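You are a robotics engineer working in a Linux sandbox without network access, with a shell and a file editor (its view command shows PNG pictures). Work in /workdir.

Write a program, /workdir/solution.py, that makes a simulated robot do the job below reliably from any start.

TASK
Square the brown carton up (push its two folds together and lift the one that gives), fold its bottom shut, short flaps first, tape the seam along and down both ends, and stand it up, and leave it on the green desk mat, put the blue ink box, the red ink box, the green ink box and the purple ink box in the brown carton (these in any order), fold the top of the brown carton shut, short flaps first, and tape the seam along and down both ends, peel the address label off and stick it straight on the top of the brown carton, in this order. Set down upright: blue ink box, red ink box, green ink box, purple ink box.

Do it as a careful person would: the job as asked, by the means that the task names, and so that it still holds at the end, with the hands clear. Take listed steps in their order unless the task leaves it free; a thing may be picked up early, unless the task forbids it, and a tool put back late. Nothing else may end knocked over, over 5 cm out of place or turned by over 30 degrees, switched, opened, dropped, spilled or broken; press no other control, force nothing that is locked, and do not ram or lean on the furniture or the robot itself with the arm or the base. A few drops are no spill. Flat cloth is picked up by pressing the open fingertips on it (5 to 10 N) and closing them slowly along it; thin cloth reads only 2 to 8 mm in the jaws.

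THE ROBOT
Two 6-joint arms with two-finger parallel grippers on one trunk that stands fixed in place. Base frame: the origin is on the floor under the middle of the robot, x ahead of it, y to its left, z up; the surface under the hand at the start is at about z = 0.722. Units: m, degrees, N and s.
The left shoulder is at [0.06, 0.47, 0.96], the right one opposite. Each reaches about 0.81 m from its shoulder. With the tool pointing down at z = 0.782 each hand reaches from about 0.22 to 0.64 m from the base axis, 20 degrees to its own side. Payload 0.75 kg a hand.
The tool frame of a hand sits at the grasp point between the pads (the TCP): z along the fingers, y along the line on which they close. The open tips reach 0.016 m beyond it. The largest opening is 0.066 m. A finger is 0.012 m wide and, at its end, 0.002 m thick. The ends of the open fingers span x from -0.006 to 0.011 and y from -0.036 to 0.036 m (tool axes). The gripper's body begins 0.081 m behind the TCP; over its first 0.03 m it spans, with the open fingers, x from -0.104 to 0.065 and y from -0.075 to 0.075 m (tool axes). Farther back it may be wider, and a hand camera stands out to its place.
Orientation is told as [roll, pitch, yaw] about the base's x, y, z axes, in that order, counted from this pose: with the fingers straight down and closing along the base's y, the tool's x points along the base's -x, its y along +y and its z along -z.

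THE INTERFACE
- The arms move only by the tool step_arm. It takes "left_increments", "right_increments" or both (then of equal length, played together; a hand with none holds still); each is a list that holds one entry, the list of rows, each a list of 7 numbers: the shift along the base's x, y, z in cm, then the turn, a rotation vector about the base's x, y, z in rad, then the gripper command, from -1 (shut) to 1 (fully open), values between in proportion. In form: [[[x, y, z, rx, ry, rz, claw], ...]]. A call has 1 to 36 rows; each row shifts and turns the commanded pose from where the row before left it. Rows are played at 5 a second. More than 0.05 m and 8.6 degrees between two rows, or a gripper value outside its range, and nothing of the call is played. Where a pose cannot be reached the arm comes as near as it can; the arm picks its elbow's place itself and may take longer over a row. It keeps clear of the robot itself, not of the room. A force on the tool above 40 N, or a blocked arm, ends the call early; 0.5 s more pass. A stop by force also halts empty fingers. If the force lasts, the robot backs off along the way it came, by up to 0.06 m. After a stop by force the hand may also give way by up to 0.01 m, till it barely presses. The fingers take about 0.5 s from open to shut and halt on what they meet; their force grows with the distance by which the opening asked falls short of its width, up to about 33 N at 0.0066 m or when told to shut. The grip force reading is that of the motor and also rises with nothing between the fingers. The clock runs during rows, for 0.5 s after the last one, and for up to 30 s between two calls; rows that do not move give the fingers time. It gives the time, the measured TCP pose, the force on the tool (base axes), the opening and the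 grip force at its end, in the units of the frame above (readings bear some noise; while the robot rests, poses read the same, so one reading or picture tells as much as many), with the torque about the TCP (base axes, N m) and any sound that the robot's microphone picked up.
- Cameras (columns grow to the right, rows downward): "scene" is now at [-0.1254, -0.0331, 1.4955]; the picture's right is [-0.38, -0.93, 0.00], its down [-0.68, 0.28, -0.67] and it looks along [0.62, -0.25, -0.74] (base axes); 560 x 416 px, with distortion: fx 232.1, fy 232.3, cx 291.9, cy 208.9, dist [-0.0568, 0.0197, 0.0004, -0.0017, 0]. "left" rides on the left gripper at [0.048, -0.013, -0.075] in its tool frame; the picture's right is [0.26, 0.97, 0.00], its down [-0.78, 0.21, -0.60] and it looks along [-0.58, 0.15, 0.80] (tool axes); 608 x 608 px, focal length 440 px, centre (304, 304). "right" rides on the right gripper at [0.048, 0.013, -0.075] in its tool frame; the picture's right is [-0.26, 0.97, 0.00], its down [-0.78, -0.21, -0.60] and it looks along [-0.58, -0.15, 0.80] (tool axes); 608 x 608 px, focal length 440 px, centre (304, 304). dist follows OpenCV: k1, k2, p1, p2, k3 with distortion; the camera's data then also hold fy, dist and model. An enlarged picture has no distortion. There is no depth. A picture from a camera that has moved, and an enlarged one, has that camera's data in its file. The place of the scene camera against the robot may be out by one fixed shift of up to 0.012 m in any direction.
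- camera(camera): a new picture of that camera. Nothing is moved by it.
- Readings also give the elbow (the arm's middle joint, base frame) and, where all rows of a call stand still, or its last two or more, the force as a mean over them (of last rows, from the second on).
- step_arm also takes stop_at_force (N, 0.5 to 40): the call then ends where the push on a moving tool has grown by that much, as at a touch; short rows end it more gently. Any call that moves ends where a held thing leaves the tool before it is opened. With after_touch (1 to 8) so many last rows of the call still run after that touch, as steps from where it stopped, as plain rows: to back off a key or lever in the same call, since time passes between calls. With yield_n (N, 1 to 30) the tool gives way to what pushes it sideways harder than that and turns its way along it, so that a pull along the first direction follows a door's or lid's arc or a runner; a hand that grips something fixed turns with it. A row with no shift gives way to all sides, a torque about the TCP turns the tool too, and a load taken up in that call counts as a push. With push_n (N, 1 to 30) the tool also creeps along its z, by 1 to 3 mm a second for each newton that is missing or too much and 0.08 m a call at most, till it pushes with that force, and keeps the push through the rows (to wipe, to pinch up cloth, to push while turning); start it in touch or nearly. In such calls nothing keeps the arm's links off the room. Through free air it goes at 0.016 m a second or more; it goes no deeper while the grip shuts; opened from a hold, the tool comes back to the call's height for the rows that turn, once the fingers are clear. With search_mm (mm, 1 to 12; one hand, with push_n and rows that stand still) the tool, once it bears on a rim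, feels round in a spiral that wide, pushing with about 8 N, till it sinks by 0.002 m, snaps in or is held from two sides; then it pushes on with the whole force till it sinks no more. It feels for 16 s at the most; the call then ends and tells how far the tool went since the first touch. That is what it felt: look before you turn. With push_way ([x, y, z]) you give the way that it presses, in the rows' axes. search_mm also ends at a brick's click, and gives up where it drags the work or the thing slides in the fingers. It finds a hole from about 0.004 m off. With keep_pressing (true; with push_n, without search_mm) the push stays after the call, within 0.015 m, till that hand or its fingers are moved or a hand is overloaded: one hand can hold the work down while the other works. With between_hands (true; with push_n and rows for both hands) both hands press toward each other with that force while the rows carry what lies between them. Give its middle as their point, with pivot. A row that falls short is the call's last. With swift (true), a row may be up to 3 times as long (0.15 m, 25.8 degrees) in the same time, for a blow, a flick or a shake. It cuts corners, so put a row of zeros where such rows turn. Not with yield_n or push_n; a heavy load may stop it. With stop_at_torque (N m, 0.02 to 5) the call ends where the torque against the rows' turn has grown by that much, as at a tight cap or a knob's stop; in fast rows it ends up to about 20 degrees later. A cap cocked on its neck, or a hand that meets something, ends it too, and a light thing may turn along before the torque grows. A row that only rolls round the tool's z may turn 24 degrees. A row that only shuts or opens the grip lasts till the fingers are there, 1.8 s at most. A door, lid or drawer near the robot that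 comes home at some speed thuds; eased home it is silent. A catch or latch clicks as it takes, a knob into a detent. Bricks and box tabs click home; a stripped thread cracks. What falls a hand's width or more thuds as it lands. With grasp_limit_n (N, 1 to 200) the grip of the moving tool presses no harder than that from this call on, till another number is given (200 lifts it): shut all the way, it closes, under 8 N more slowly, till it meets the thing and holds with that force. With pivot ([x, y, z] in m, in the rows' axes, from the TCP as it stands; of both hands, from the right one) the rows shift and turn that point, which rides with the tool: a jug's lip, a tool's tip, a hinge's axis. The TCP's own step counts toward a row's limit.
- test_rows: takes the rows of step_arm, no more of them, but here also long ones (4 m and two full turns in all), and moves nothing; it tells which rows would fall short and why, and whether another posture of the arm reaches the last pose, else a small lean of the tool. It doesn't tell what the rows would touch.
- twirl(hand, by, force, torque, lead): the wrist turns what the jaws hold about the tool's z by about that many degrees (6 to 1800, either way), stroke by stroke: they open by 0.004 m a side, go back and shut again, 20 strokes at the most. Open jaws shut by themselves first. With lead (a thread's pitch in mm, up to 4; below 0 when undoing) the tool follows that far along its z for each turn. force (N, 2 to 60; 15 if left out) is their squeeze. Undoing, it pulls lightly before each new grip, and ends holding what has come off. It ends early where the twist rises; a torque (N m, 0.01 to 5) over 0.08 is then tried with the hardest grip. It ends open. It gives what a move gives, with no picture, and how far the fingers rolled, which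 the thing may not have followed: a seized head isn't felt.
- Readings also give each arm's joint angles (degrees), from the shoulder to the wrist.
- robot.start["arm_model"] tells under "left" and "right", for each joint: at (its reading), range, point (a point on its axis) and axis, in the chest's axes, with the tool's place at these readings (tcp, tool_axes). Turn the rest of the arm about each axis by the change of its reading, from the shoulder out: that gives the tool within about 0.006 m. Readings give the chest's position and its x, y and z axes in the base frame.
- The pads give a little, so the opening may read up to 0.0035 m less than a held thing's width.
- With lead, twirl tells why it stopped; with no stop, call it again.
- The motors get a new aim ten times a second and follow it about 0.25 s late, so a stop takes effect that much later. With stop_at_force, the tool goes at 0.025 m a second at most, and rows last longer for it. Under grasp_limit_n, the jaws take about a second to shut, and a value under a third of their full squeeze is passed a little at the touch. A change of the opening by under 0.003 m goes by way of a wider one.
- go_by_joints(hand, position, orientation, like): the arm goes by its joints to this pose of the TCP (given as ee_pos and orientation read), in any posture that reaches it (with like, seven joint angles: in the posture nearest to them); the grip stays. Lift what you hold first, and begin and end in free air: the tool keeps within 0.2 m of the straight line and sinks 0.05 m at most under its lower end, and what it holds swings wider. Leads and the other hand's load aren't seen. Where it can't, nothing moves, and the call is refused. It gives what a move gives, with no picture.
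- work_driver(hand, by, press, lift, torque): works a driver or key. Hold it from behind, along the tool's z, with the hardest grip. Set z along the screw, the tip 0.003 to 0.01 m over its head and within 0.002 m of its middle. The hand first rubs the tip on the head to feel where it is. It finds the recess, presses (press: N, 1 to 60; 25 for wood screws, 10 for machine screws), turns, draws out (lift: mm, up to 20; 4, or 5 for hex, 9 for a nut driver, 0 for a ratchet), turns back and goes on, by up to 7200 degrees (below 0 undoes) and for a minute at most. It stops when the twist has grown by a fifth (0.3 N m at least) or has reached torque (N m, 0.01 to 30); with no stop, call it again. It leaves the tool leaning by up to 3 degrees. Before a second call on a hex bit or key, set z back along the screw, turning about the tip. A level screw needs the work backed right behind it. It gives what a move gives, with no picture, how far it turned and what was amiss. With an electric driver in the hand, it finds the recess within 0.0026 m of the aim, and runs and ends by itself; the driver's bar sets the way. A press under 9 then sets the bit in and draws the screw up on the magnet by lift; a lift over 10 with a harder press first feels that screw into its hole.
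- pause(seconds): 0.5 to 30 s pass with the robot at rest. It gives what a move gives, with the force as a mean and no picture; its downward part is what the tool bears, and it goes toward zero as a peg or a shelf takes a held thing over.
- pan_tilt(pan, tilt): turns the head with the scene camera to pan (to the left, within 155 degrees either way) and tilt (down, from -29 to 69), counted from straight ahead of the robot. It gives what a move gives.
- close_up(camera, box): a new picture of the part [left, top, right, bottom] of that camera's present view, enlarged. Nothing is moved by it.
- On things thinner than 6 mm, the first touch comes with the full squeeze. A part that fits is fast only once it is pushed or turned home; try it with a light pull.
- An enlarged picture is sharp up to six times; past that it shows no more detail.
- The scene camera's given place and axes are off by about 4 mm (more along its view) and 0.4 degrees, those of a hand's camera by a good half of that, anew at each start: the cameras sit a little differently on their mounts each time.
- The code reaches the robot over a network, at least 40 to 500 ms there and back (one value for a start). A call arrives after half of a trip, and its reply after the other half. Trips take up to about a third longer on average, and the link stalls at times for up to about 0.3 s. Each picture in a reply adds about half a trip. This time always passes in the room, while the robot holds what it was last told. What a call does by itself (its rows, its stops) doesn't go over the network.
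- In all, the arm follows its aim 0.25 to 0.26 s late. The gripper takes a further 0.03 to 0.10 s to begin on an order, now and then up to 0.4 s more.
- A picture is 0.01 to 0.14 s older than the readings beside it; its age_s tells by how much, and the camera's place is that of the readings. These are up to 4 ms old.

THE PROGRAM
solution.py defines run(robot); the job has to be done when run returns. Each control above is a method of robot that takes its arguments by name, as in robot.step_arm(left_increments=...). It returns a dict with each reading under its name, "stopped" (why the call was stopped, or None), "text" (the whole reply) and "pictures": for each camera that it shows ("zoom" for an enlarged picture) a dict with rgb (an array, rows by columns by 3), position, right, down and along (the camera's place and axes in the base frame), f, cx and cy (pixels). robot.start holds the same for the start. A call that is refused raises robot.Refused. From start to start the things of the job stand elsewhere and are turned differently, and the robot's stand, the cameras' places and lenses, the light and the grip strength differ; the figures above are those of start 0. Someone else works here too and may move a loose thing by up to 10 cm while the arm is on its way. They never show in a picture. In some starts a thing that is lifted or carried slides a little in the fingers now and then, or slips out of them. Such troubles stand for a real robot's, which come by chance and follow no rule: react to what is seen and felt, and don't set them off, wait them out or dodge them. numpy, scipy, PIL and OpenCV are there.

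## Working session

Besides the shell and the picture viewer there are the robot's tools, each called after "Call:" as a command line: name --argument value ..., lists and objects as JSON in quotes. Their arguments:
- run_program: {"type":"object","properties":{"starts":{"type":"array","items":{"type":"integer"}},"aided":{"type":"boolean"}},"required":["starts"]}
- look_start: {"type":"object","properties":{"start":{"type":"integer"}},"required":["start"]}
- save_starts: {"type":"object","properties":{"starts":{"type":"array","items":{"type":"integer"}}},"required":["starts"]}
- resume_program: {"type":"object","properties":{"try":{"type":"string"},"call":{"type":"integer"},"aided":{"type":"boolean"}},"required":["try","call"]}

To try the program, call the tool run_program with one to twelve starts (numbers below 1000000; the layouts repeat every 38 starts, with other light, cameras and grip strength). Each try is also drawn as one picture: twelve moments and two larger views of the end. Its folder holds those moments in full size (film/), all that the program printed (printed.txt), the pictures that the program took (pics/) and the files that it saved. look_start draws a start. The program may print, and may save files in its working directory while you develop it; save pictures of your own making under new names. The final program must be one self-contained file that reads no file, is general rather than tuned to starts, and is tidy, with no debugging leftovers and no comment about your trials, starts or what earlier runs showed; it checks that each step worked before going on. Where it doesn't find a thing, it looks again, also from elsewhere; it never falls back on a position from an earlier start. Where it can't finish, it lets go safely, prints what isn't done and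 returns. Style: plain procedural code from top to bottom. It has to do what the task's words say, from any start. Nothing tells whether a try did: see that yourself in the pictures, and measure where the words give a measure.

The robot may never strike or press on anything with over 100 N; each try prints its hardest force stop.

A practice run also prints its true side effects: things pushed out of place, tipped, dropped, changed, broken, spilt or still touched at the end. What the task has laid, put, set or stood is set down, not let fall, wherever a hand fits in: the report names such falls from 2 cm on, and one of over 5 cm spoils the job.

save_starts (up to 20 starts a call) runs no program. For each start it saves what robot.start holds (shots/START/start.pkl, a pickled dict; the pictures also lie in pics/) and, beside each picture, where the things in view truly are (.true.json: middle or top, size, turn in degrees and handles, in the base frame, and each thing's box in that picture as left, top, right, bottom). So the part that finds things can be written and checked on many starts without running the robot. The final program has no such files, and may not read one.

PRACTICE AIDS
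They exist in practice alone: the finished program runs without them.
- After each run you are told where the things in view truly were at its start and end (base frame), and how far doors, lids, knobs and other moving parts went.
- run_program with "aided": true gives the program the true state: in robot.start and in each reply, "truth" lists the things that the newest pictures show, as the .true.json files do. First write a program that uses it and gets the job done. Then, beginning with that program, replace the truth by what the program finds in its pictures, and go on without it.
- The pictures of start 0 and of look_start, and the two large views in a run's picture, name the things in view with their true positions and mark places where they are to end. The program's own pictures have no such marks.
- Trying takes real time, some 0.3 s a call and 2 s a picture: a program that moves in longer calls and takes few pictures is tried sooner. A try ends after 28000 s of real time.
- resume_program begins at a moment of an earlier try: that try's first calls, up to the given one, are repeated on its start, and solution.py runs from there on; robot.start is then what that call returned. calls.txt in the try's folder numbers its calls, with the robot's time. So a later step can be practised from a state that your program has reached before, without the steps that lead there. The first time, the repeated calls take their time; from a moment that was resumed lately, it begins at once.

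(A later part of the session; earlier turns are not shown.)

```bash
cd /workdir && cat src/10_kin.py src/20_move.py
```

```text
"""Set up a flat carton, tape its bottom, pack four ink boxes, tape its top and label it."""
from itertools import islice, product
from types import SimpleNamespace as Record

import cv2
import numpy as np
from scipy import ndimage
from scipy.optimize import least_squares
from scipy.spatial.transform import Rotation

HANDS = ("left", "right")
X, Y, Z = np.eye(3)
MAT_Z, TABLE_Z = 0.722, 0.720
MAT_SIZE = np.array([0.30, 0.40])

# All that is known at the moment: the robot, its newest readings, both arms and the things.
W = Record()


class Stuck(Exception):
    """A step could not be done."""


# ---------------------------------------------------------------- geometry

def unit(v):
    v = np.asarray(v, float)
    return v / np.linalg.norm(v)


def dist(a, b):
    return float(np.linalg.norm(np.subtract(a, b)))


def cos(degrees):
    return np.cos(np.radians(degrees))


def sin(degrees):
    return np.sin(np.radians(degrees))


def wrap(angle, period=360.0):
    return (angle + period / 2) % period - period / 2


def heading(yaw):
    return np.array([cos(yaw), sin(yaw), 0.0])


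def yaw_of(v):
    return float(np.degrees(np.arctan2(v[1], v[0])))


def from_rotvec(v):
    return cv2.Rodrigues(np.array(v, float))[0]


def to_rotvec(R):
    return Rotation.from_matrix(R).as_rotvec()


def turn(axis, degrees):
    return from_rotvec(unit(axis) * np.radians(degrees))


def angle_between(R1, R2):
    return float(np.degrees(np.arccos(np.clip((np.trace(R1.T @ R2) - 1) / 2, -1, 1))))


def frame(z, x=None, y=None):
    """Axes with the given z, and with x (or y) as near as can be to the given direction."""
    z = unit(z)
    x = unit(np.cross(y, z) if x is None else x - z * (z @ x))
    return np.column_stack([x, np.cross(z, x), z])


def leaning(yaw, lean, roll=0.0):
    """Tool axes: fingers down, then swung by lean toward yaw; at roll 0 the camera is below."""
    return turn(Z, yaw) @ turn(Y, -lean) @ np.diag([-1.0, 1, -1]) @ turn(Z, roll)


# ---------------------------------------------------------------- arm model

SHOULDER = {"left": np.array([0.06, 0.47, 0.96]), "right": np.array([0.06, -0.47, 0.96])}
JOINT_SIGN = {"left": np.array([-1.0, 1, 1, -1, 1, -1]), "right": np.ones(6)}
JOINT_LOW = np.array([-175.0, -104, 14, -175, -105, -175])
JOINT_HIGH = np.array([175.0, 70, 178, 175, 126, 175])
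UPPER_ARM, FOREARM, HAND_LENGTH, UPPER_ARM_RISE = 0.30584, 0.3, 0.1998, 78.78
JOINT_GIVE = np.array([0.72, 0.147, 0.12, 0.9, 0.5, 5.5])  # degrees per N m
TIP = 0.016
FLANGE_TO_TOOL = np.array([[0.0, 0, 1], [0, 1, 0], [-1, 0, 0]])
# Errors of an arm: six joint zeros, its foot's shift and tilt, two link lengths, camera mount.
ARM_ERROR_SPREAD = np.array([0.7, 0.7, 0.7, 2, 2, 2, 0.004, 0.004, 0.003, 0.006, 0.006, 0.001, 0.001,
                             0.003, 0.003, 0.003, 0.004, 0.004, 0.004])
NO_ERROR = np.zeros(len(ARM_ERROR_SPREAD))


def chain(hand, q, error=NO_ERROR):
    """Fingertip place, tool axes, joint axes and joint places at these joint angles."""
    q = q + error[:6]
    shoulder = SHOULDER[hand] + error[6:9]
    R1 = from_rotvec([error[9], error[10], 0]) @ turn(Z, q[0])
    R3 = R1 @ turn(Y, q[1] + q[2] - 90)
    R4 = R3 @ turn(X, q[3])
    R = R4 @ turn(Y, q[4]) @ turn(X, q[5]) @ FLANGE_TO_TOOL
    rise = UPPER_ARM_RISE - q[1]
    elbow = shoulder + (UPPER_ARM + error[11]) * (R1 @ [cos(rise), 0, sin(rise)])
    wrist = elbow + (FOREARM + error[12]) * R3[:, 0]
    axes = np.array([R1[:, 2], R1[:, 1], R1[:, 1], R3[:, 0], R4[:, 1], R[:, 2]])
    places = np.array([shoulder, shoulder, elbow, wrist, wrist, wrist])
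    return wrist + (HAND_LENGTH + TIP) * R[:, 2], R, axes, places


def postures(hand, p, R):
    """Both sets of joint angles that put the fingertips at p; none if that is out of reach."""
    error = W.arm[hand].error
    foot = from_rotvec([error[9], error[10], 0])
    wrist = foot.T @ (p - (HAND_LENGTH + TIP) * R[:, 2] - SHOULDER[hand] - error[6:9])
    a, b, c = UPPER_ARM + error[11], FOREARM + error[12], np.linalg.norm(wrist)
    if not 0.1 < c < a + b:
        return []
    line = np.degrees(np.arcsin(wrist[2] / c))
    upper = line + np.degrees(np.arccos((a * a + c * c - b * b) / (2 * a * c)))
    fore = line - np.degrees(np.arccos((b * b + c * c - a * a) / (2 * b * c)))
    q1, q2 = yaw_of(wrist), UPPER_ARM_RISE - upper
    M = (foot @ turn(Z, q1) @ turn(Y, -fore)).T @ R @ FLANGE_TO_TOOL.T
    q4, q5, q6 = np.degrees([np.arctan2(M[1, 0], -M[2, 0]), np.arccos(np.clip(M[0, 0], -1, 1)),
                             np.arctan2(M[0, 1], M[0, 2])])
    return [wrap(np.array([q1, q2, 90 - q2 - fore, *wrist_angles]) - error[:6])
            for wrist_angles in ((q4, q5, q6), (q4 + 180, -q5, q6 + 180))]


def posture_near(hand, p, R, near):
    options = [near + wrap(q - near) for q in postures(hand, p, R)]
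    return min(options, key=lambda q: np.abs(q - near).sum(), default=None)


def joint_room(q):
    """Degrees left to the nearest end of a joint."""
    return -99.0 if q is None else float(min((q - JOINT_LOW).min(), (JOINT_HIGH - q).min()))


def joint_lag(hand, q, way):
    """Degrees by which the joints rest off their command after moving that way (+1 or -1)."""
    p, R, axes, places = chain(hand, q)
    masses = [(0.8, p - 0.126 * R[:, 2] - 0.01 * R[:, 0], 6),
              (0.85, 0.35 * places[2] + 0.65 * places[3], 3),
              (0.8, 0.3 * places[1] + 0.7 * places[2], 2)]
    load = W.arm[hand].load
    if load:
        masses.append((load.mass, p + R @ load.centre, 6))
        p = p + R @ load.contact
    torque = np.zeros(6)
    for mass, centre, joints in masses:
        lever = centre - places[:joints]
        torque[:joints] += 9.8 * mass * (lever[:, 0] * axes[:joints, 1] - lever[:, 1] * axes[:joints, 0])
    sag = np.array([0, 0.147, 0.12, 0.9, 0.45, 1.5]) * torque
    friction = np.array([0.08, 0.05, 0.05, 0.17, 0.22, 0.2])
    friction = friction + np.array([0, 0.095, 0.09, 0.2, 0.2, 0.5]) * np.abs(torque)
    pushed = JOINT_GIVE * (np.cross(p - places, W.arm[hand].push) * axes).sum(1)
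    return sag - way * friction - pushed


# ---------------------------------------------------------------- clearance

def grid(xs, ys, zs, radius):
    return [(x, y, z, radius) for x in xs for y in ys for z in zs]


# Balls (x, y, z, radius) that cover the gripper's body, in tool axes from the fingertips.
BODY_BALLS = np.array(
    grid((-0.013, 0.013), np.linspace(-0.063, 0.063, 8), (-0.108, -0.122), 0.014)
    + grid((0.035, 0.053), (-0.011, 0.011), (-0.099,), 0.013)
    + grid((-0.098,), (-0.012, 0.012), (-0.125, -0.14), 0.018)
    + grid((-0.078, -0.05), (0,), (-0.138,), 0.024)
    + grid((-0.02,), (0,), (-0.125,), 0.026)
    + grid((0,), (0,), (-0.15, -0.18, -0.21), 0.034))


def finger_balls(gap):
    balls = []
    for back in np.linspace(0.003, 0.087, 15):
        half = min(0.003 + 0.32 * back, 0.026)
        thick = min(0.4 * back, 0.023)
        middle = 0.0025 * (1 - back / 0.1)
        sides = [side * (gap / 2 + out) for side in (-1, 1) for out in (0.003, thick)]
        balls += grid((middle - half, middle + half), sides, (-back,), 0.003)
    return np.array(balls)


def arm_balls(hand, q, gap=None, load=True):
    """Balls that cover the forearm and the hand; the fingers only if their gap is given."""
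    p, R, _, places = chain(hand, q, W.arm[hand].error)
    parts = [BODY_BALLS] if gap is None else [BODY_BALLS, finger_balls(gap)]
    if load and W.arm[hand].load:
        parts.append(W.arm[hand].load.balls)
    balls = np.vstack(parts)
    balls[:, :3] = p + balls[:, :3] @ R.T
    forearm = np.column_stack([np.linspace(places[2], places[3], 9), np.full(9, 0.042)])
    return np.vstack([balls, forearm])


def block(centre, axes, size):
    return Record(centre=np.array(centre, float), axes=axes, half=np.array(size) / 2)


def gap_to_blocks(balls, blocks):
    least = 1.0
    for b in blocks:
        beyond = np.abs((balls[:, :3] - b.centre) @ b.axes) - b.half
        outside = np.linalg.norm(np.maximum(beyond, 0), axis=1) + np.minimum(beyond.max(1), 0)
        least = min(least, (outside - balls[:, 3]).min())
    return float(least)


def gap_between(a, b):
    square = (a[:, None, 0] - b[:, 0]) ** 2 + (a[:, None, 1] - b[:, 1]) ** 2 + (a[:, None, 2] - b[:, 2]) ** 2
    return float((np.sqrt(square) - a[:, 3:] - b[:, 3]).min())


def obstacles(*except_for):
    return [b for name, blocks in W.blocks.items() if name not in except_for for b in blocks]


def other(hand):
    return HANDS[hand == "left"]


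def clearance(hand, q, gap=None, ignore=(), load=True):
    """Distance from the arm in that posture to the things about and to the other arm."""
    balls = arm_balls(hand, q, gap, load)
    least = gap_to_blocks(balls, obstacles(*ignore))
    if "arm" not in ignore:
        mate = W.arm[other(hand)]
        least = min(least, gap_between(balls, arm_balls(other(hand), mate.q, mate.gap)) - 0.01)
    return least
# ---------------------------------------------------------------- moving

OPEN = 0.066
PARKED = {"left": np.array([10.0, -20, 95, 0, 95, 0]), "right": np.array([-35.0, -20, 95, 0, 95, 0])}


def note(reply):
    W.reading = reply
    W.heard += (reply.get("heard") or "").replace(",", " ").split()
    return reply


def read_joints(hand):
    return np.delete(W.reading[hand + "_joint angles"], 2) * JOINT_SIGN[hand]


def read_pose(hand):
    R = Rotation.from_euler("xyz", W.reading[hand + "_orientation"], degrees=True).as_matrix()
    return np.array(W.reading[hand + "_ee_pos"]), R @ np.diag([-1.0, 1, -1])


def where(hand):
    """The true place of the fingertips and the true tool axes."""
    return chain(hand, read_joints(hand), W.arm[hand].error)[:2]


def force(hand):
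    return np.array(W.reading[hand + "_ft_force"])


def jaw_gap(hand):
    return W.reading[hand + "_finger_gap"]


def tcp_pose(hand, q):
    p, R = chain(hand, q)[:2]
    return p - TIP * R[:, 2], R


def adopt_measured(hand):
    arm = W.arm[hand]
    arm.command, arm.q, arm.trim = read_pose(hand), read_joints(hand), np.zeros(6)
    arm.p, arm.R = where(hand)


def row_to(hand, q, gap):
    """The row that brings the joints to q, with their lag allowed for."""
    arm = W.arm[hand]
    arm.way = np.clip(arm.way + (q - arm.q) / 0.25, -1, 1)
    p, R = tcp_pose(hand, q - joint_lag(hand, q, arm.way) + arm.trim)
    shift, spin = p - arm.command[0], to_rotvec(R @ arm.command[1].T)
    shift *= min(1, 0.0495 / (np.linalg.norm(shift) + 1e-9))
    spin *= min(1, 0.148 / (np.linalg.norm(spin) + 1e-9))
    arm.command = arm.command[0] + shift, from_rotvec(spin) @ arm.command[1]
    arm.q, arm.gap = q, gap
    arm.p, arm.R = chain(hand, q, arm.error)[:2]
    return [float(v) for v in (*(100 * shift), *spin, np.clip(2 * gap / OPEN - 1, -1, 1))]


def play(steps, rest=0, **options):
    """Play lists of (joint angles, gap) for one or both hands; False if the robot stopped."""
    count = max(map(len, steps.values())) + rest
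    for first in range(0, count, 36):
        span = range(first, min(first + 36, count))
        rows = {hand + "_increments": [[row_to(hand, *path[min(i, len(path) - 1)]) for i in span]]
                for hand, path in steps.items()}
        if note(W.robot.step_arm(**rows, **options))["stopped"]:
            for hand in steps:
                adopt_measured(hand)
            return False
    return True


def pose(p=None, R=None, gap=None):
    """A way point for the fingertips; what is left out stays as it is."""
    return Record(p=p, R=R, gap=gap)


def straight_steps(paths, speed, spin_speed, start=None):
    """Joint steps along straight lines through the way points; None if they cannot be reached."""
    now = start or {hand: W.arm[hand] for hand in paths}
    now = {hand: Record(p=a.p, R=a.R, gap=a.gap, q=a.q) for hand, a in now.items()}
    steps = {hand: [] for hand in paths}
    for i in range(max(map(len, paths.values()))):
        ends, seconds = {}, 0.0
        for hand, path in paths.items():
            a, b = now[hand], path[min(i, len(path) - 1)]
            b = pose(*(old if new is None else new for old, new in zip((a.p, a.R, a.gap), (b.p, b.R, b.gap))))
            seconds = max(seconds, dist(a.p, b.p) / speed, angle_between(a.R, b.R) / spin_speed)
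            ends[hand] = b
        count = max(1, int(np.ceil(5 * seconds - 0.01)))
        for hand, b in ends.items():
            a = now[hand]
            b.q, spin = a.q, to_rotvec(b.R @ a.R.T)
            for t in np.arange(1, count + 1) / count:
                b.q = posture_near(hand, a.p + t * (b.p - a.p), from_rotvec(t * spin) @ a.R, b.q)
                if joint_room(b.q) < 0:
                    return None
                steps[hand].append((b.q, a.gap + t * (b.gap - a.gap)))
        now = ends
    return steps


def move_both(paths, speed=0.1, spin_speed=30.0, rest=0, **options):
    steps = straight_steps(paths, speed, spin_speed)
    if steps is None:
        raise Stuck("a place is out of reach")
    return play(steps, rest, **options)


def move(hand, *path, **options):
    return move_both({hand: path}, **options)


def away(hand, by):
    """A way point that far from where the hand is, drawn toward its shoulder if it is out of reach."""
    arm = W.arm[hand]
    inward = unit(at_height(SHOULDER[hand] - arm.p + 0.2 * arm.R[:, 2], 0))
    ends = [pose(arm.p + share * by + drawn * inward) for share in (1, 0.6, 0.3) for drawn in (0, 0.02, 0.04, -0.02)]
    return next((end for end in ends if straight_steps({hand: [end]}, 0.1, 30.0)), pose())


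def shift(hand, by, **options):
    return move(hand, away(hand, by), **options)


def set_jaws(hand, gap, rest=3, **options):
    return play({hand: [(W.arm[hand].q, gap)]}, rest, **options)


def settle(*hands, within=0.0015):
    """In free air, trim the command until the fingertips are where they should be."""
    for _ in range(4):
        off = [h for h in hands
               if dist(where(h)[0], W.arm[h].p) > within or angle_between(where(h)[1], W.arm[h].R) > 1.0]
        if not off:
            return
        for hand in off:
            arm, change = W.arm[hand], 0.8 * (W.arm[hand].q - read_joints(hand))
            arm.trim, arm.way = arm.trim + change, np.clip(arm.way + change / 0.25, -1, 1)
        play({hand: [(W.arm[hand].q, W.arm[hand].gap)] for hand in off}, rest=1)


def wait(seconds):
    note(W.robot.pause(seconds=seconds))


def relax(*hands):
    for hand in hands:
        W.arm[hand].push = np.zeros(3)


def to_lower_tip(R, gap):
    """From the middle between the fingertips to the lower one."""
    return -gap / 2 * R[:, 1] * np.sign(R[2, 1])


def feel_ground(*hands):
    """Set the fingertips down on what is just below them; gives how much too high each hand is read."""
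    ground, paths = {}, {}
    for hand in hands:
        arm = W.arm[hand]
        tip, corner = to_lower_tip(arm.R, arm.gap), min(-0.006 * arm.R[2, 0], 0.009 * arm.R[2, 0])
        arm.push, ground[hand] = -4 * Z, ground_at(arm.p + tip, 0.003) - tip[2]
        paths[hand] = [pose(at_height(arm.p, ground[hand] - corner))]
    move_both(paths, speed=0.03, rest=2)
    felt = {hand: where(hand)[0][2] for hand in hands}
    relax(*hands)
    move_both({hand: [pose(at_height(W.arm[hand].p, felt[hand] + 0.001))] for hand in hands})
    return {hand: felt[hand] - ground[hand] for hand in hands}


def lean_in(hand, limit, share=0.8):
    """In touch with something, raise the push by what it takes to bring the fingertips to their aim."""
    arm = W.arm[hand]
    p, _, axes, places = chain(hand, arm.q)
    levers = np.cross(axes, p - places)
    give = levers.T @ np.diag(np.radians(JOINT_GIVE)) @ levers
    arm.push = arm.push + share * np.linalg.solve(give, arm.p - where(hand)[0])
    arm.push *= min(1, limit / (np.linalg.norm(arm.push) + 1e-9))


def bear_on(hand, aim, push):
    """Press on what is at the aim with that force; gives how far beyond the aim it is met."""
    arm, way, depth = W.arm[hand], unit(push), 0.0
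    arm.push, contact = push, arm.load.contact if arm.load else np.zeros(3)
    while depth < 0.028 - 0.02 * abs(way[2]):
        if not move(hand, pose(aim.p + depth * way, aim.R), speed=0.03, rest=2):
            break
        p, R = where(hand)
        error = (p + R @ contact - arm.p - arm.R @ contact) @ way
        if error < 0.003:
            return depth * way
        depth += error
    raise Stuck("the %s hand does not meet what it should press on" % hand)


def ease_off(hand):
    """Stop pressing, and draw the hand back and up."""
    arm = W.arm[hand]
    back = -0.02 * unit(arm.push) if arm.push.any() else np.zeros(3)
    relax(hand)
    shift(hand, back, speed=0.05)
    shift(hand, 0.1 * Z if arm.load else 0.015 * Z - 0.05 * arm.R[:, 2])


def joint_steps(hand, corners, gap, speed):
    """Joint steps along straight lines in joint space, eased in and out."""
    steps, legs = [], []
    for a, b in zip(corners, corners[1:]):
        if a[4] * b[4] < 0:  # Through the stretched wrist only that one joint may move.
            straight, bend = a + (b - a) * a[4] / (a[4] - b[4]), np.eye(6)[4] * 9 * np.sign(a[4])
            legs += [(a, straight + bend), (straight + bend, straight - bend), (straight - bend, b)]
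        else:
            legs.append((a, b))
    for a, b in legs:
        poses = [chain(hand, q)[:2] for q in np.linspace(a, b, 7)]
        pace = max(max(dist(p[0], q[0]) / speed, angle_between(p[1], q[1]) / (200 * speed))
                   for p, q in zip(poses, poses[1:]))
        count = int(max(30 * pace, np.abs(b - a).max() / 9)) + 1
        shares = np.cumsum([0.5] + [1.0] * count + [0.5])
        steps += [(a + (b - a) * t, gap) for t in shares / shares[-1]]
    return steps


def lifted(hand, q, height):
    """A posture with the same wrist angles and the wrist higher, and drawn in if need be."""
    rise = np.degrees(height / 0.45)
    return np.clip(q + [0, -1.3 * rise, 0.5 * rise, 0, 0.8 * rise * cos(q[3]), 0], JOINT_LOW + 2, JOINT_HIGH - 2)


def plan_route(hand, goal, gap):
    """Corners of the shortest of a few routes in joint space that keeps clear of everything."""
    def lack_of(route, worst=1.0):
        lack = 0.0
        for q, _ in joint_steps(hand, route, gap, 0.12):
            wanted = min([0.035] + [room - 0.002 + 0.001 * np.abs(q - end).max() for end, room in ends])
            lack = max(lack, wanted - clearance(hand, q, gap))
            if lack >= worst:
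                break
        return lack

    def best_of(routes):
        best, best_lack = None, 1.0
        for route in routes:
            lack = lack_of(route, best_lack)
            if lack < best_lack - 0.001:
                best, best_lack = route, lack
            if lack < 0.002:
                break
        return best, best_lack

    def above(q, height):
        swerves = [[swing, 0, bend, 0, 0, 0] for bend in (0, -12, 12) for swing in (0, 8, -8, 16, -16)]
        return best_of([q, np.clip(lifted(hand, q, height) + by, JOINT_LOW + 2, JOINT_HIGH - 2)] for by in swerves)[0][1]

    def routes():
        yield [start, goal]
        for height in (0.06, 0.13, 0.22):
            a, b = above(start, height), above(goal, height)
            yield from ([start, b, goal], [start, a, goal], [start, a, b, goal])
        yield [start, a, np.r_[PARKED[hand][:3], a[3:]], np.r_[PARKED[hand][:3], b[3:]], b, goal]

    start = W.arm[hand].q
    ends = [(q, clearance(hand, q, gap)) for q in (start, goal)]
    route, lack = best_of(routes())
    if lack > 0.03:
        raise Stuck("the %s arm finds no free way" % hand)
    return route


def travel(hand, goal, gap=None, speed=0.18):
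    """Go to these joint angles through free air."""
    gap = W.arm[hand].gap if gap is None else gap
    for _ in range(3):
        W.arm[hand].trim = np.zeros(6)
        went = play({hand: joint_steps(hand, plan_route(hand, goal, gap), gap, speed)})
        if not went and W.arm[hand].load:
            return False
        if went:
            if np.abs(read_joints(hand) - goal).max() > 2 or dist(where(hand)[0], W.arm[hand].p) > 0.004:
                go_by_joints(hand, goal)
            return True
    raise Stuck("the %s arm is blocked" % hand)


def go_by_joints(hand, q):
    """Let the robot take the arm to these joint angles, which also makes its command known."""
    arm = W.arm[hand]
    arm.way, arm.trim = np.clip((q - read_joints(hand)) / 2, -1, 1), np.zeros(6)
    p, R = tcp_pose(hand, q - joint_lag(hand, q, arm.way))
    angles = Rotation.from_matrix(R @ np.diag([-1.0, 1, -1])).as_euler("xyz", degrees=True)
    try:
        note(W.robot.go_by_joints(hand=hand, position=p.tolist(), orientation=angles.tolist(),
                                  like=np.insert(q * JOINT_SIGN[hand], 2, 0).tolist()))
    except W.robot.Refused as refusal:
        adopt_measured(hand)
        raise Stuck("the %s arm cannot get to where it is needed" % hand) from refusal
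    arm.command, arm.q = (p, R), q
    arm.p, arm.R = chain(hand, q, arm.error)[:2]
    if W.reading["stopped"]:
        adopt_measured(hand)


def park(*hands):
    for hand in hands:
        if np.abs(W.arm[hand].q - PARKED[hand]).max() > 1:
            travel(hand, PARKED[hand])
```

```bash
cd /workdir && cat src/25_plan.py src/30_see.py
```

```text
# ---------------------------------------------------------------- choosing how to hold the hands

def is_busy(hand):
    return W.arm[hand].push.any()


def room_along(hand, steps, touching, ignore, enough):
    """The room (1 is ample, 0 is none) that the joints and the fixed things leave, and that the ink boxes leave."""
    angles = np.array([q for q, _ in steps])
    room = min(1.0, joint_room(angles) / 8, (angles[:, 2].min() - 22) / 12, (np.abs(angles[:, 4]).min() - 8) / 10)
    loose = [name for name in W.inks if name not in (*touching, *W.packed)]
    inks, ink_room = [b for name in loose for b in W.blocks[name]], 1.0
    for_body, for_fingers = obstacles(*ignore, *loose), obstacles(*ignore, *loose, *touching)
    mate = W.arm[other(hand)]
    mate_balls = arm_balls(other(hand), mate.q, mate.gap) if is_busy(other(hand)) and "arm" not in ignore else None
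    for q, gap in steps[::-1]:
        if room <= enough:
            break
        whole = arm_balls(hand, q, gap)
        room = min(room, gap_to_blocks(arm_balls(hand, q, load=False), for_body) / 0.012,
                   gap_to_blocks(whole, for_fingers) / 0.008)
        if mate_balls is not None:
            room = min(room, gap_between(whole, mate_balls) / 0.015)
        ink_room = min(ink_room, gap_to_blocks(whole, inks) / 0.01)
    return room, ink_room


def ways_for(hand, path_of, choices, touching, ignore, count, move_inks):
    """The best few of the choices (which come best liked first), each with its joint steps."""
    ways = []
    for rank, choice in enumerate(choices):
        path, dislike = path_of(hand, *choice), 0.3 * rank / len(choices)
        worst = ways[-1].score + dislike if len(ways) == count else 0.0
        if worst > 0.9:
            break
        for q in postures(hand, path[0].p, path[0].R):
            steps = straight_steps({hand: path}, 0.15, 50.0, {hand: Record(q=q, **vars(path[0]))})
            if steps:
                room, ink_room = room_along(hand, steps[hand], touching, ignore, max(worst, 0.0))
                room = min(room, max(ink_room, 0.45 * room) if move_inks else ink_room)
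                if room > 0:
                    score = room - dislike - 0.0005 * np.abs(q - W.arm[hand].q)[3:].max()
                    ways.append(Record(choice=choice, steps=steps[hand], room=room, score=score))
        ways = sorted(ways, key=lambda way: -way.score)[:count]
    return ways


def choose(path_of, choices, touching=(), ignore=(), move_inks=True):
    """For one or both hands, the choice whose path (path_of(hand, *choice)) has most room; None if none has any."""
    count = 1 if len(choices) == 1 else 6
    ways = {hand: ways_for(hand, path_of, choices[hand], touching, ignore, count, move_inks) for hand in choices}
    if not all(ways.values()):
        return None
    if len(ways) == 1:
        return {hand: ways[hand][0] for hand in ways}
    for hand in HANDS:
        for way in ways[hand]:
            way.balls = [arm_balls(hand, *way.steps[i]) for i in np.linspace(0, len(way.steps) - 1, 5).astype(int)]

    def score(pair):
        apart = min(gap_between(a, b) for a, b in zip(pair[0].balls, pair[1].balls))
        return min(pair[0].score, pair[1].score, apart / 0.025) + 0.1 * (pair[0].score + pair[1].score) * (apart > 0)

    best = max(product(ways["left"], ways["right"]), key=score)
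    return dict(zip(HANDS, best)) if score(best) > 0 else None


def go_to_start(ways):
    """Take the hands to where their ways begin; an idle hand makes way."""
    for hand, way in ways.items():
        q, gap = way.steps[0]
        mate = W.arm[other(hand)]
        in_the_way = gap_between(arm_balls(hand, q, gap), arm_balls(other(hand), mate.q, mate.gap)) < 0.04
        if not is_busy(other(hand)) and (len(ways) == 1 or hand == "left" and in_the_way):
            park(other(hand))
        if not travel(hand, q, None if W.arm[hand].load else gap):
            return False
    return True


def get_ready(task, path_of, choices, look_again, touching=(), ignore=(), move_inks=True):
    """Bring the hands to the start of their best paths, and give these paths as a fresh look shows them."""
    for _ in range(6):
        ways = choose(path_of, choices, touching, ignore, move_inks)
        if ways is None:
            raise Stuck("there is no room to " + task)
        swept = np.vstack([arm_balls(hand, *step) for hand, way in ways.items() for step in way.steps])
        if move_inks and make_room(swept, 0.004, touching):
            continue
        planned = {hand: path_of(hand, *way.choice) for hand, way in ways.items()}
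        go_to_start(ways)
        look_again()
        paths = {hand: path_of(hand, *way.choice) for hand, way in ways.items()}
        if all(dist(W.arm[hand].p, paths[hand][0].p) < 0.012 and angle_between(planned[hand][0].R, paths[hand][0].R) < 8
               for hand in ways):
            return paths
    raise Stuck("things keep moving before I can " + task)
# ---------------------------------------------------------------- pictures

WHITE, MAT, CARD, TAPE, RED, BLUE, GREEN, PURPLE, DARK = range(9)
# Redness and blueness (logarithms of red and of blue over green) of these kinds of surface.
HUES = np.float32([(0, 0), (-0.47, -0.15), (0.2, -0.29), (0.4, -0.75), (1.05, -0.07), (-0.52, 0.63),
                   (-0.74, -0.55), (0.45, 0.8)])
SIGHT = {"left": np.array([-0.58, 0.15, 0.8]), "right": np.array([-0.58, -0.15, 0.8])}
SCENE_ERROR_SPREAD = np.array([0.008, 0.008, 0.008, 0.007, 0.007, 0.007])


def as_view(picture):
    axes = np.column_stack([picture["right"], picture["down"], picture["along"]])
    return Record(rgb=np.asarray(picture["rgb"]), p=np.array(picture["position"], float), R=axes,
                  f=np.array([picture["f"], picture.get("fy", picture["f"])]),
                  centre=np.array([picture["cx"], picture["cy"]]), dist=picture.get("dist"))


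def moved(view, p, R):
    return Record(**{**vars(view), "p": p, "R": R})


def true_scene_view(view, error):
    return moved(view, view.p + error[:3], from_rotvec(error[3:]) @ view.R)


def true_hand_view(view, hand, q, error):
    (p0, R0), (p, R) = chain(hand, q)[:2], chain(hand, q, error)[:2]
    return moved(view, p + R @ (R0.T @ (view.p - p0) + error[13:16]),
                 R @ from_rotvec(error[16:]) @ R0.T @ view.R)


def project(view, points):
    local = (np.asarray(points) - view.p) @ view.R
    xy = local[..., :2] / np.maximum(local[..., 2:], 0.005)
    if view.dist is not None:
        r2 = (xy ** 2).sum(-1, keepdims=True)
        xy = xy * (1 + view.dist[0] * r2 + view.dist[1] * r2 ** 2)
    return view.centre + view.f * xy


def on_plane(view, pixels, point, normal=Z):
    """Where the rays through these pixels meet a plane."""
    xy = (np.asarray(pixels, float) - view.centre) / view.f
    rays = np.concatenate([xy, np.ones_like(xy[..., :1])], -1) @ view.R.T
    return view.p + rays * (((point - view.p) @ normal) / (rays @ normal))[..., None]


def sample(image, pixels, smooth=True):
    """The image's values at a two-dimensional array of pixel places; zero outside it."""
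    places = np.clip(pixels - 0.5, -99, 9999).astype(np.float32)
    return cv2.remap(image, places, None, cv2.INTER_LINEAR if smooth else cv2.INTER_NEAREST)


def add_colours(view, white=None):
    """Add the brightness (against the desk's white) and the kind of surface of each pixel."""
    rgb = cv2.GaussianBlur(view.rgb.astype(np.float32), (0, 0), 0.8) + 2
    if white is None:
        pixels = rgb[::4, ::4].reshape(-1, 3)
        darkest = pixels.min(1)
        white = np.median(pixels[darkest >= np.percentile(darkest, 88)], 0)
    rgb = rgb / white
    view.white, view.light, view.hue = white, rgb.mean(2), np.log(rgb[..., ::2] / rgb[..., 1:2])
    view.kind = ((HUES ** 2).sum(1) - 2 * view.hue @ HUES.T).argmin(2).astype(np.uint8)
    view.kind[view.light < np.where(view.kind == WHITE, 0.5, 0.1)] = DARK
    return view


def scene_picture(points):
    """An enlarged picture from the head that just holds these points."""
    pixels = project(W.head, points)
    size = np.array(W.head.rgb.shape[1::-1])
    span = size * min(1.0, max((np.ptp(pixels, axis=0) / size).max(), 1 / 6))
    corner = np.clip((pixels.min(0) + pixels.max(0) - span) / 2, 0, size - span)
    box = [int(v) for v in (*corner, *(corner + span))]
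    return as_view(W.robot.close_up(camera="scene", box=box)["pictures"]["zoom"])


def around(centre, radius):
    return centre + radius * np.vstack([W.head.R.T[:2], -W.head.R.T[:2]])


def look(centre, radius):
    """A picture from the head of what lies within radius of centre."""
    view = true_scene_view(scene_picture(around(centre, radius)), W.scene_error)
    return add_colours(view, W.white.get("scene"))


def hand_look(hand):
    view = as_view(W.robot.camera(camera=hand)["pictures"][hand])
    return add_colours(true_hand_view(view, hand, read_joints(hand), W.arm[hand].error), W.white.get(hand))


def from_above(view, image, centre, half, cell=0.002, smooth=False):
    """The image laid out on the level plane through centre (rows along x), and each cell's place."""
    ticks = np.arange(-half, half, cell)
    places = centre + ticks[:, None, None] * X + ticks[None, :, None] * Y
    return sample(image, project(view, places), smooth), places


def best_rectangle(score, places, size, yaws):
    """Middle, yaw and mean score of the rectangle that covers most of a score laid out from above."""
    cell = dist(places[0, 0], places[1, 0])
    middle = (np.array(score.shape) - 1) / 2
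    best = (-np.inf,)
    for yaw in yaws:
        spin = cv2.getRotationMatrix2D(tuple(middle), -float(yaw), 1)
        turned = cv2.warpAffine(score.astype(np.float32), spin, score.shape)
        means = cv2.blur(turned, (round(size[1] / cell), round(size[0] / cell)), borderType=cv2.BORDER_CONSTANT)
        if means.max() > best[0]:
            offset = (np.array(np.unravel_index(means.argmax(), means.shape)) - middle) * cell
            best = (means.max(), places.mean((0, 1)) + turn(Z, yaw) @ np.append(offset, 0), float(yaw))
    return best[1], best[2], float(best[0])


def outline(corners, spacing=0.006, closed=True):
    """Points along a polygon, and its direction at each."""
    points, ways = [], []
    for a, b in zip(corners if closed else corners[:-1], np.roll(corners, -1, 0)):
        count = max(1, int(dist(a, b) / spacing))
        points += [a + (b - a) * (i + 0.5) / count for i in range(count)]
        ways += [unit(b - a)] * count
    return np.array(points), np.array(ways)


def rectangle(size):
    return np.array([[1, 1, 0], [-1, 1, 0], [-1, -1, 0], [1, -1, 0]]) * np.append(size[:2], 0) / 2


def find_edges(view, points, ways, inside, outside, reach):
    """Near each point of an outline (anticlockwise), the pixel where inside changes to outside."""
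    pixels = project(view, points)
    along = project(view, points + 0.001 * ways) - pixels
    normals = along[:, ::-1] * [-1, 1] / (np.linalg.norm(along, axis=1, keepdims=True) + 1e-9)
    offsets = np.arange(-reach - 4, reach + 4.1, 0.5)
    lines = pixels[:, None] + offsets[:, None] * normals[:, None]
    colour = sample(view.rgb.astype(np.float32), lines)
    change = ndimage.gaussian_filter1d(np.linalg.norm(colour[:, 10:-6] - colour[:, 6:-10], axis=2), 1.5, axis=1)
    change *= sample(inside.astype(np.uint8), lines, False)[:, :-16]
    change *= sample(outside.astype(np.uint8), lines, False)[:, 16:]
    found = (change.max(1) > 8) & ((points - view.p) @ view.R[:, 2] > 0.03)
    return pixels + offsets[8 + change.argmax(1), None] * normals, normals, found


def edge_misfit(view, points, edges):
    pixels, normals, found = edges
    return ((project(view, points[found]) - pixels[found]) * normals[found]).sum(1)


# ---------------------------------------------------------------- calibration on the mat

def spot_mat(view):
    kinds, places = from_above(view, view.kind, np.array([0.45, -0.15, MAT_Z]), 0.5, 0.004)
    score = 1.0 * (kinds == MAT) + 0.15 * (kinds == CARD) - 1.0 * (kinds == WHITE)
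    centre, yaw, share = best_rectangle(score, places, MAT_SIZE, range(-20, 21, 2))
    return (centre, yaw) if share > 0.2 else None


def find_mat():
    """Turn the head to the mat; it stays so from here on."""
    for pan, tilt in ((-12, 50), (-35, 50), (15, 50)):
        note(W.robot.pan_tilt(pan=pan, tilt=tilt))
        note(W.robot.pause(seconds=0.5))
        W.head = add_colours(as_view(W.robot.camera(camera="scene")["pictures"]["scene"]))
        found = spot_mat(W.head)
        if found:
            W.mat, W.mat_yaw = found
            return
    raise Stuck("the green desk mat is not in sight")


def looking_at(hand, place, R, distance):
    """Where the fingertips are when the hand, with these axes, has its camera aimed at that place."""
    return place - R @ (distance * SIGHT[hand] + [0.048, 0, -0.091])


def viewing_postures(hand, place, count):
    """Postures, as unlike as can be, in which the hand's camera sees that place."""
    options = []
    for yaw in range(0, 360, 30):
        for lean in (10, 30, 50):
            for roll in range(0, 360, 40):
                R = leaning(yaw, lean, roll)
                p = looking_at(hand, place, R, 0.42)
                for q in postures(hand, p, R)[:1]:
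                    if R[2] @ SIGHT[hand] < -0.6 and p[0] > 0.26 and joint_room(q) > 8 and q[4] > 20 and abs(q[3]) < 110:
                        options.append(q)
    options = [q for q in options if clearance(hand, q, OPEN) > 0.06]
    if len(options) <= count:
        return options
    marks = np.array([[*(q[:3] / 30), q[3] / 40, q[4] / 35, cos(q[5]), sin(q[5])] for q in options])
    chosen = [int(marks[:, 1].argmax())]
    while len(chosen) < count:
        chosen.append(int(np.linalg.norm(marks[:, None] - marks[chosen], axis=2).min(1).argmax()))
    return sorted((options[i] for i in chosen), key=lambda q: q[5])


def fit_errors(shots):
    """Fit the mat's place and the errors of the head and both arms to pictures of the mat."""
    count = len(ARM_ERROR_SPREAD)
    spread = np.r_[0.1, 0.1, 5.0, SCENE_ERROR_SPREAD, ARM_ERROR_SPREAD, ARM_ERROR_SPREAD]
    first = np.r_[W.mat[:2], W.mat_yaw, np.zeros(len(spread) - 3)]
    part = {"scene": slice(3, 9), "left": slice(9, 9 + count), "right": slice(9 + count, None)}
    rim, ways = outline(rectangle(MAT_SIZE), 0.008)

    def laid_out(x):
        values = first + x * spread
        views = [true_scene_view(view, values[part[camera]]) if camera == "scene"
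                 else true_hand_view(view, camera, q, values[part[camera]]) for camera, q, view in shots]
        return views, rim @ turn(Z, values[2]).T + [values[0], values[1], MAT_Z]

    def misfits(x):
        views, points = laid_out(x)
        return [edge_misfit(view, points, found) for view, found in zip(views, edges)]

    x = np.zeros(len(spread))
    for reach in (60, 30, 12, 5, 3):
        views, points = laid_out(x)
        edges = [find_edges(view, points, ways @ turn(Z, W.mat_yaw).T, view.kind == MAT, view.kind == WHITE, reach)
                 for view in views]
        misfit = np.concatenate(misfits(x))
        slopes = np.column_stack([(np.concatenate(misfits(x + 0.001 * e)) - misfit) / 0.001 for e in np.eye(len(x))])
        step = np.zeros(len(x))
        for scale in np.geomspace(reach, reach / 5, 8):
            weighted = slopes.T / (1 + ((misfit + slopes @ step) / scale) ** 2) ** 2 / (1.2 * reach) ** 2
            step = -np.linalg.solve(weighted @ slopes + np.eye(len(x)), weighted @ misfit + x)
        x += step
    values = first + x * spread
    W.mat, W.mat_yaw, W.scene_error = np.append(values[:2], MAT_Z), values[2], values[part["scene"]]
    for hand, arm in W.arm.items():
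        arm.error = values[part[hand]]
        arm.p, arm.R = chain(hand, arm.q, arm.error)[:2]
    return [int((np.abs(misfit) < 1.5).sum()) for misfit in misfits(x)]


def calibrate():
    """Learn where the fingertips and the cameras truly are, by looking at the mat with all three."""
    shots = [("scene", None, add_colours(scene_picture(W.mat + rectangle(MAT_SIZE + 0.08))))]
    for count in (8, 11):
        for hand in HANDS:
            for q in viewing_postures(hand, W.mat, count):
                travel(hand, q)
                note(W.robot.pause(seconds=0.5))
                view = as_view(W.robot.camera(camera=hand)["pictures"][hand])
                shots.append((hand, read_joints(hand), add_colours(view)))
            park(hand)
        hits = fit_errors(shots)
        good = [camera for (camera, _, _), n in zip(shots, hits) if n > 30]
        if "scene" in good and min(good.count(hand) for hand in HANDS) >= 6:
            for camera in set(good):
                W.white[camera] = np.median([view.white for name, _, view in shots if name == camera], 0)
            return
    raise Stuck("the cameras do not agree on where the mat is")


def wake_up(robot):
    """Take the arms out of the way, find the mat and calibrate on it."""
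    W.robot, W.reading, W.white, W.heard = robot, robot.start, {}, []
    W.arm = {hand: Record(error=NO_ERROR, way=np.zeros(6), gap=OPEN, load=None, push=np.zeros(3)) for hand in HANDS}
    for hand in HANDS:
        adopt_measured(hand)
    play({hand: joint_steps(hand, [arm.q, lifted(hand, arm.q, 0.08), PARKED[hand] + [0, 4, 4, 0, 0, 0]], OPEN, 0.18)
          for hand, arm in W.arm.items()})
    for hand in HANDS:
        go_by_joints(hand, PARKED[hand])
    find_mat()
    W.blocks = {"desk": [block([0.5, 0, TABLE_Z - 0.5], np.eye(3), [2, 3, 1])],
                "deck": [block([-0.33, 0, 0.335], np.eye(3), [1, 1.3, 1])],
                "sheet": [block(W.mat + [0.46, 0, 0.14], np.eye(3), [0.4, 0.5, 0.3])],
                "unknown": [block(W.mat + 0.04 * Z, np.eye(3), [0.6, 1.0, 0.08])]}
    calibrate()
```

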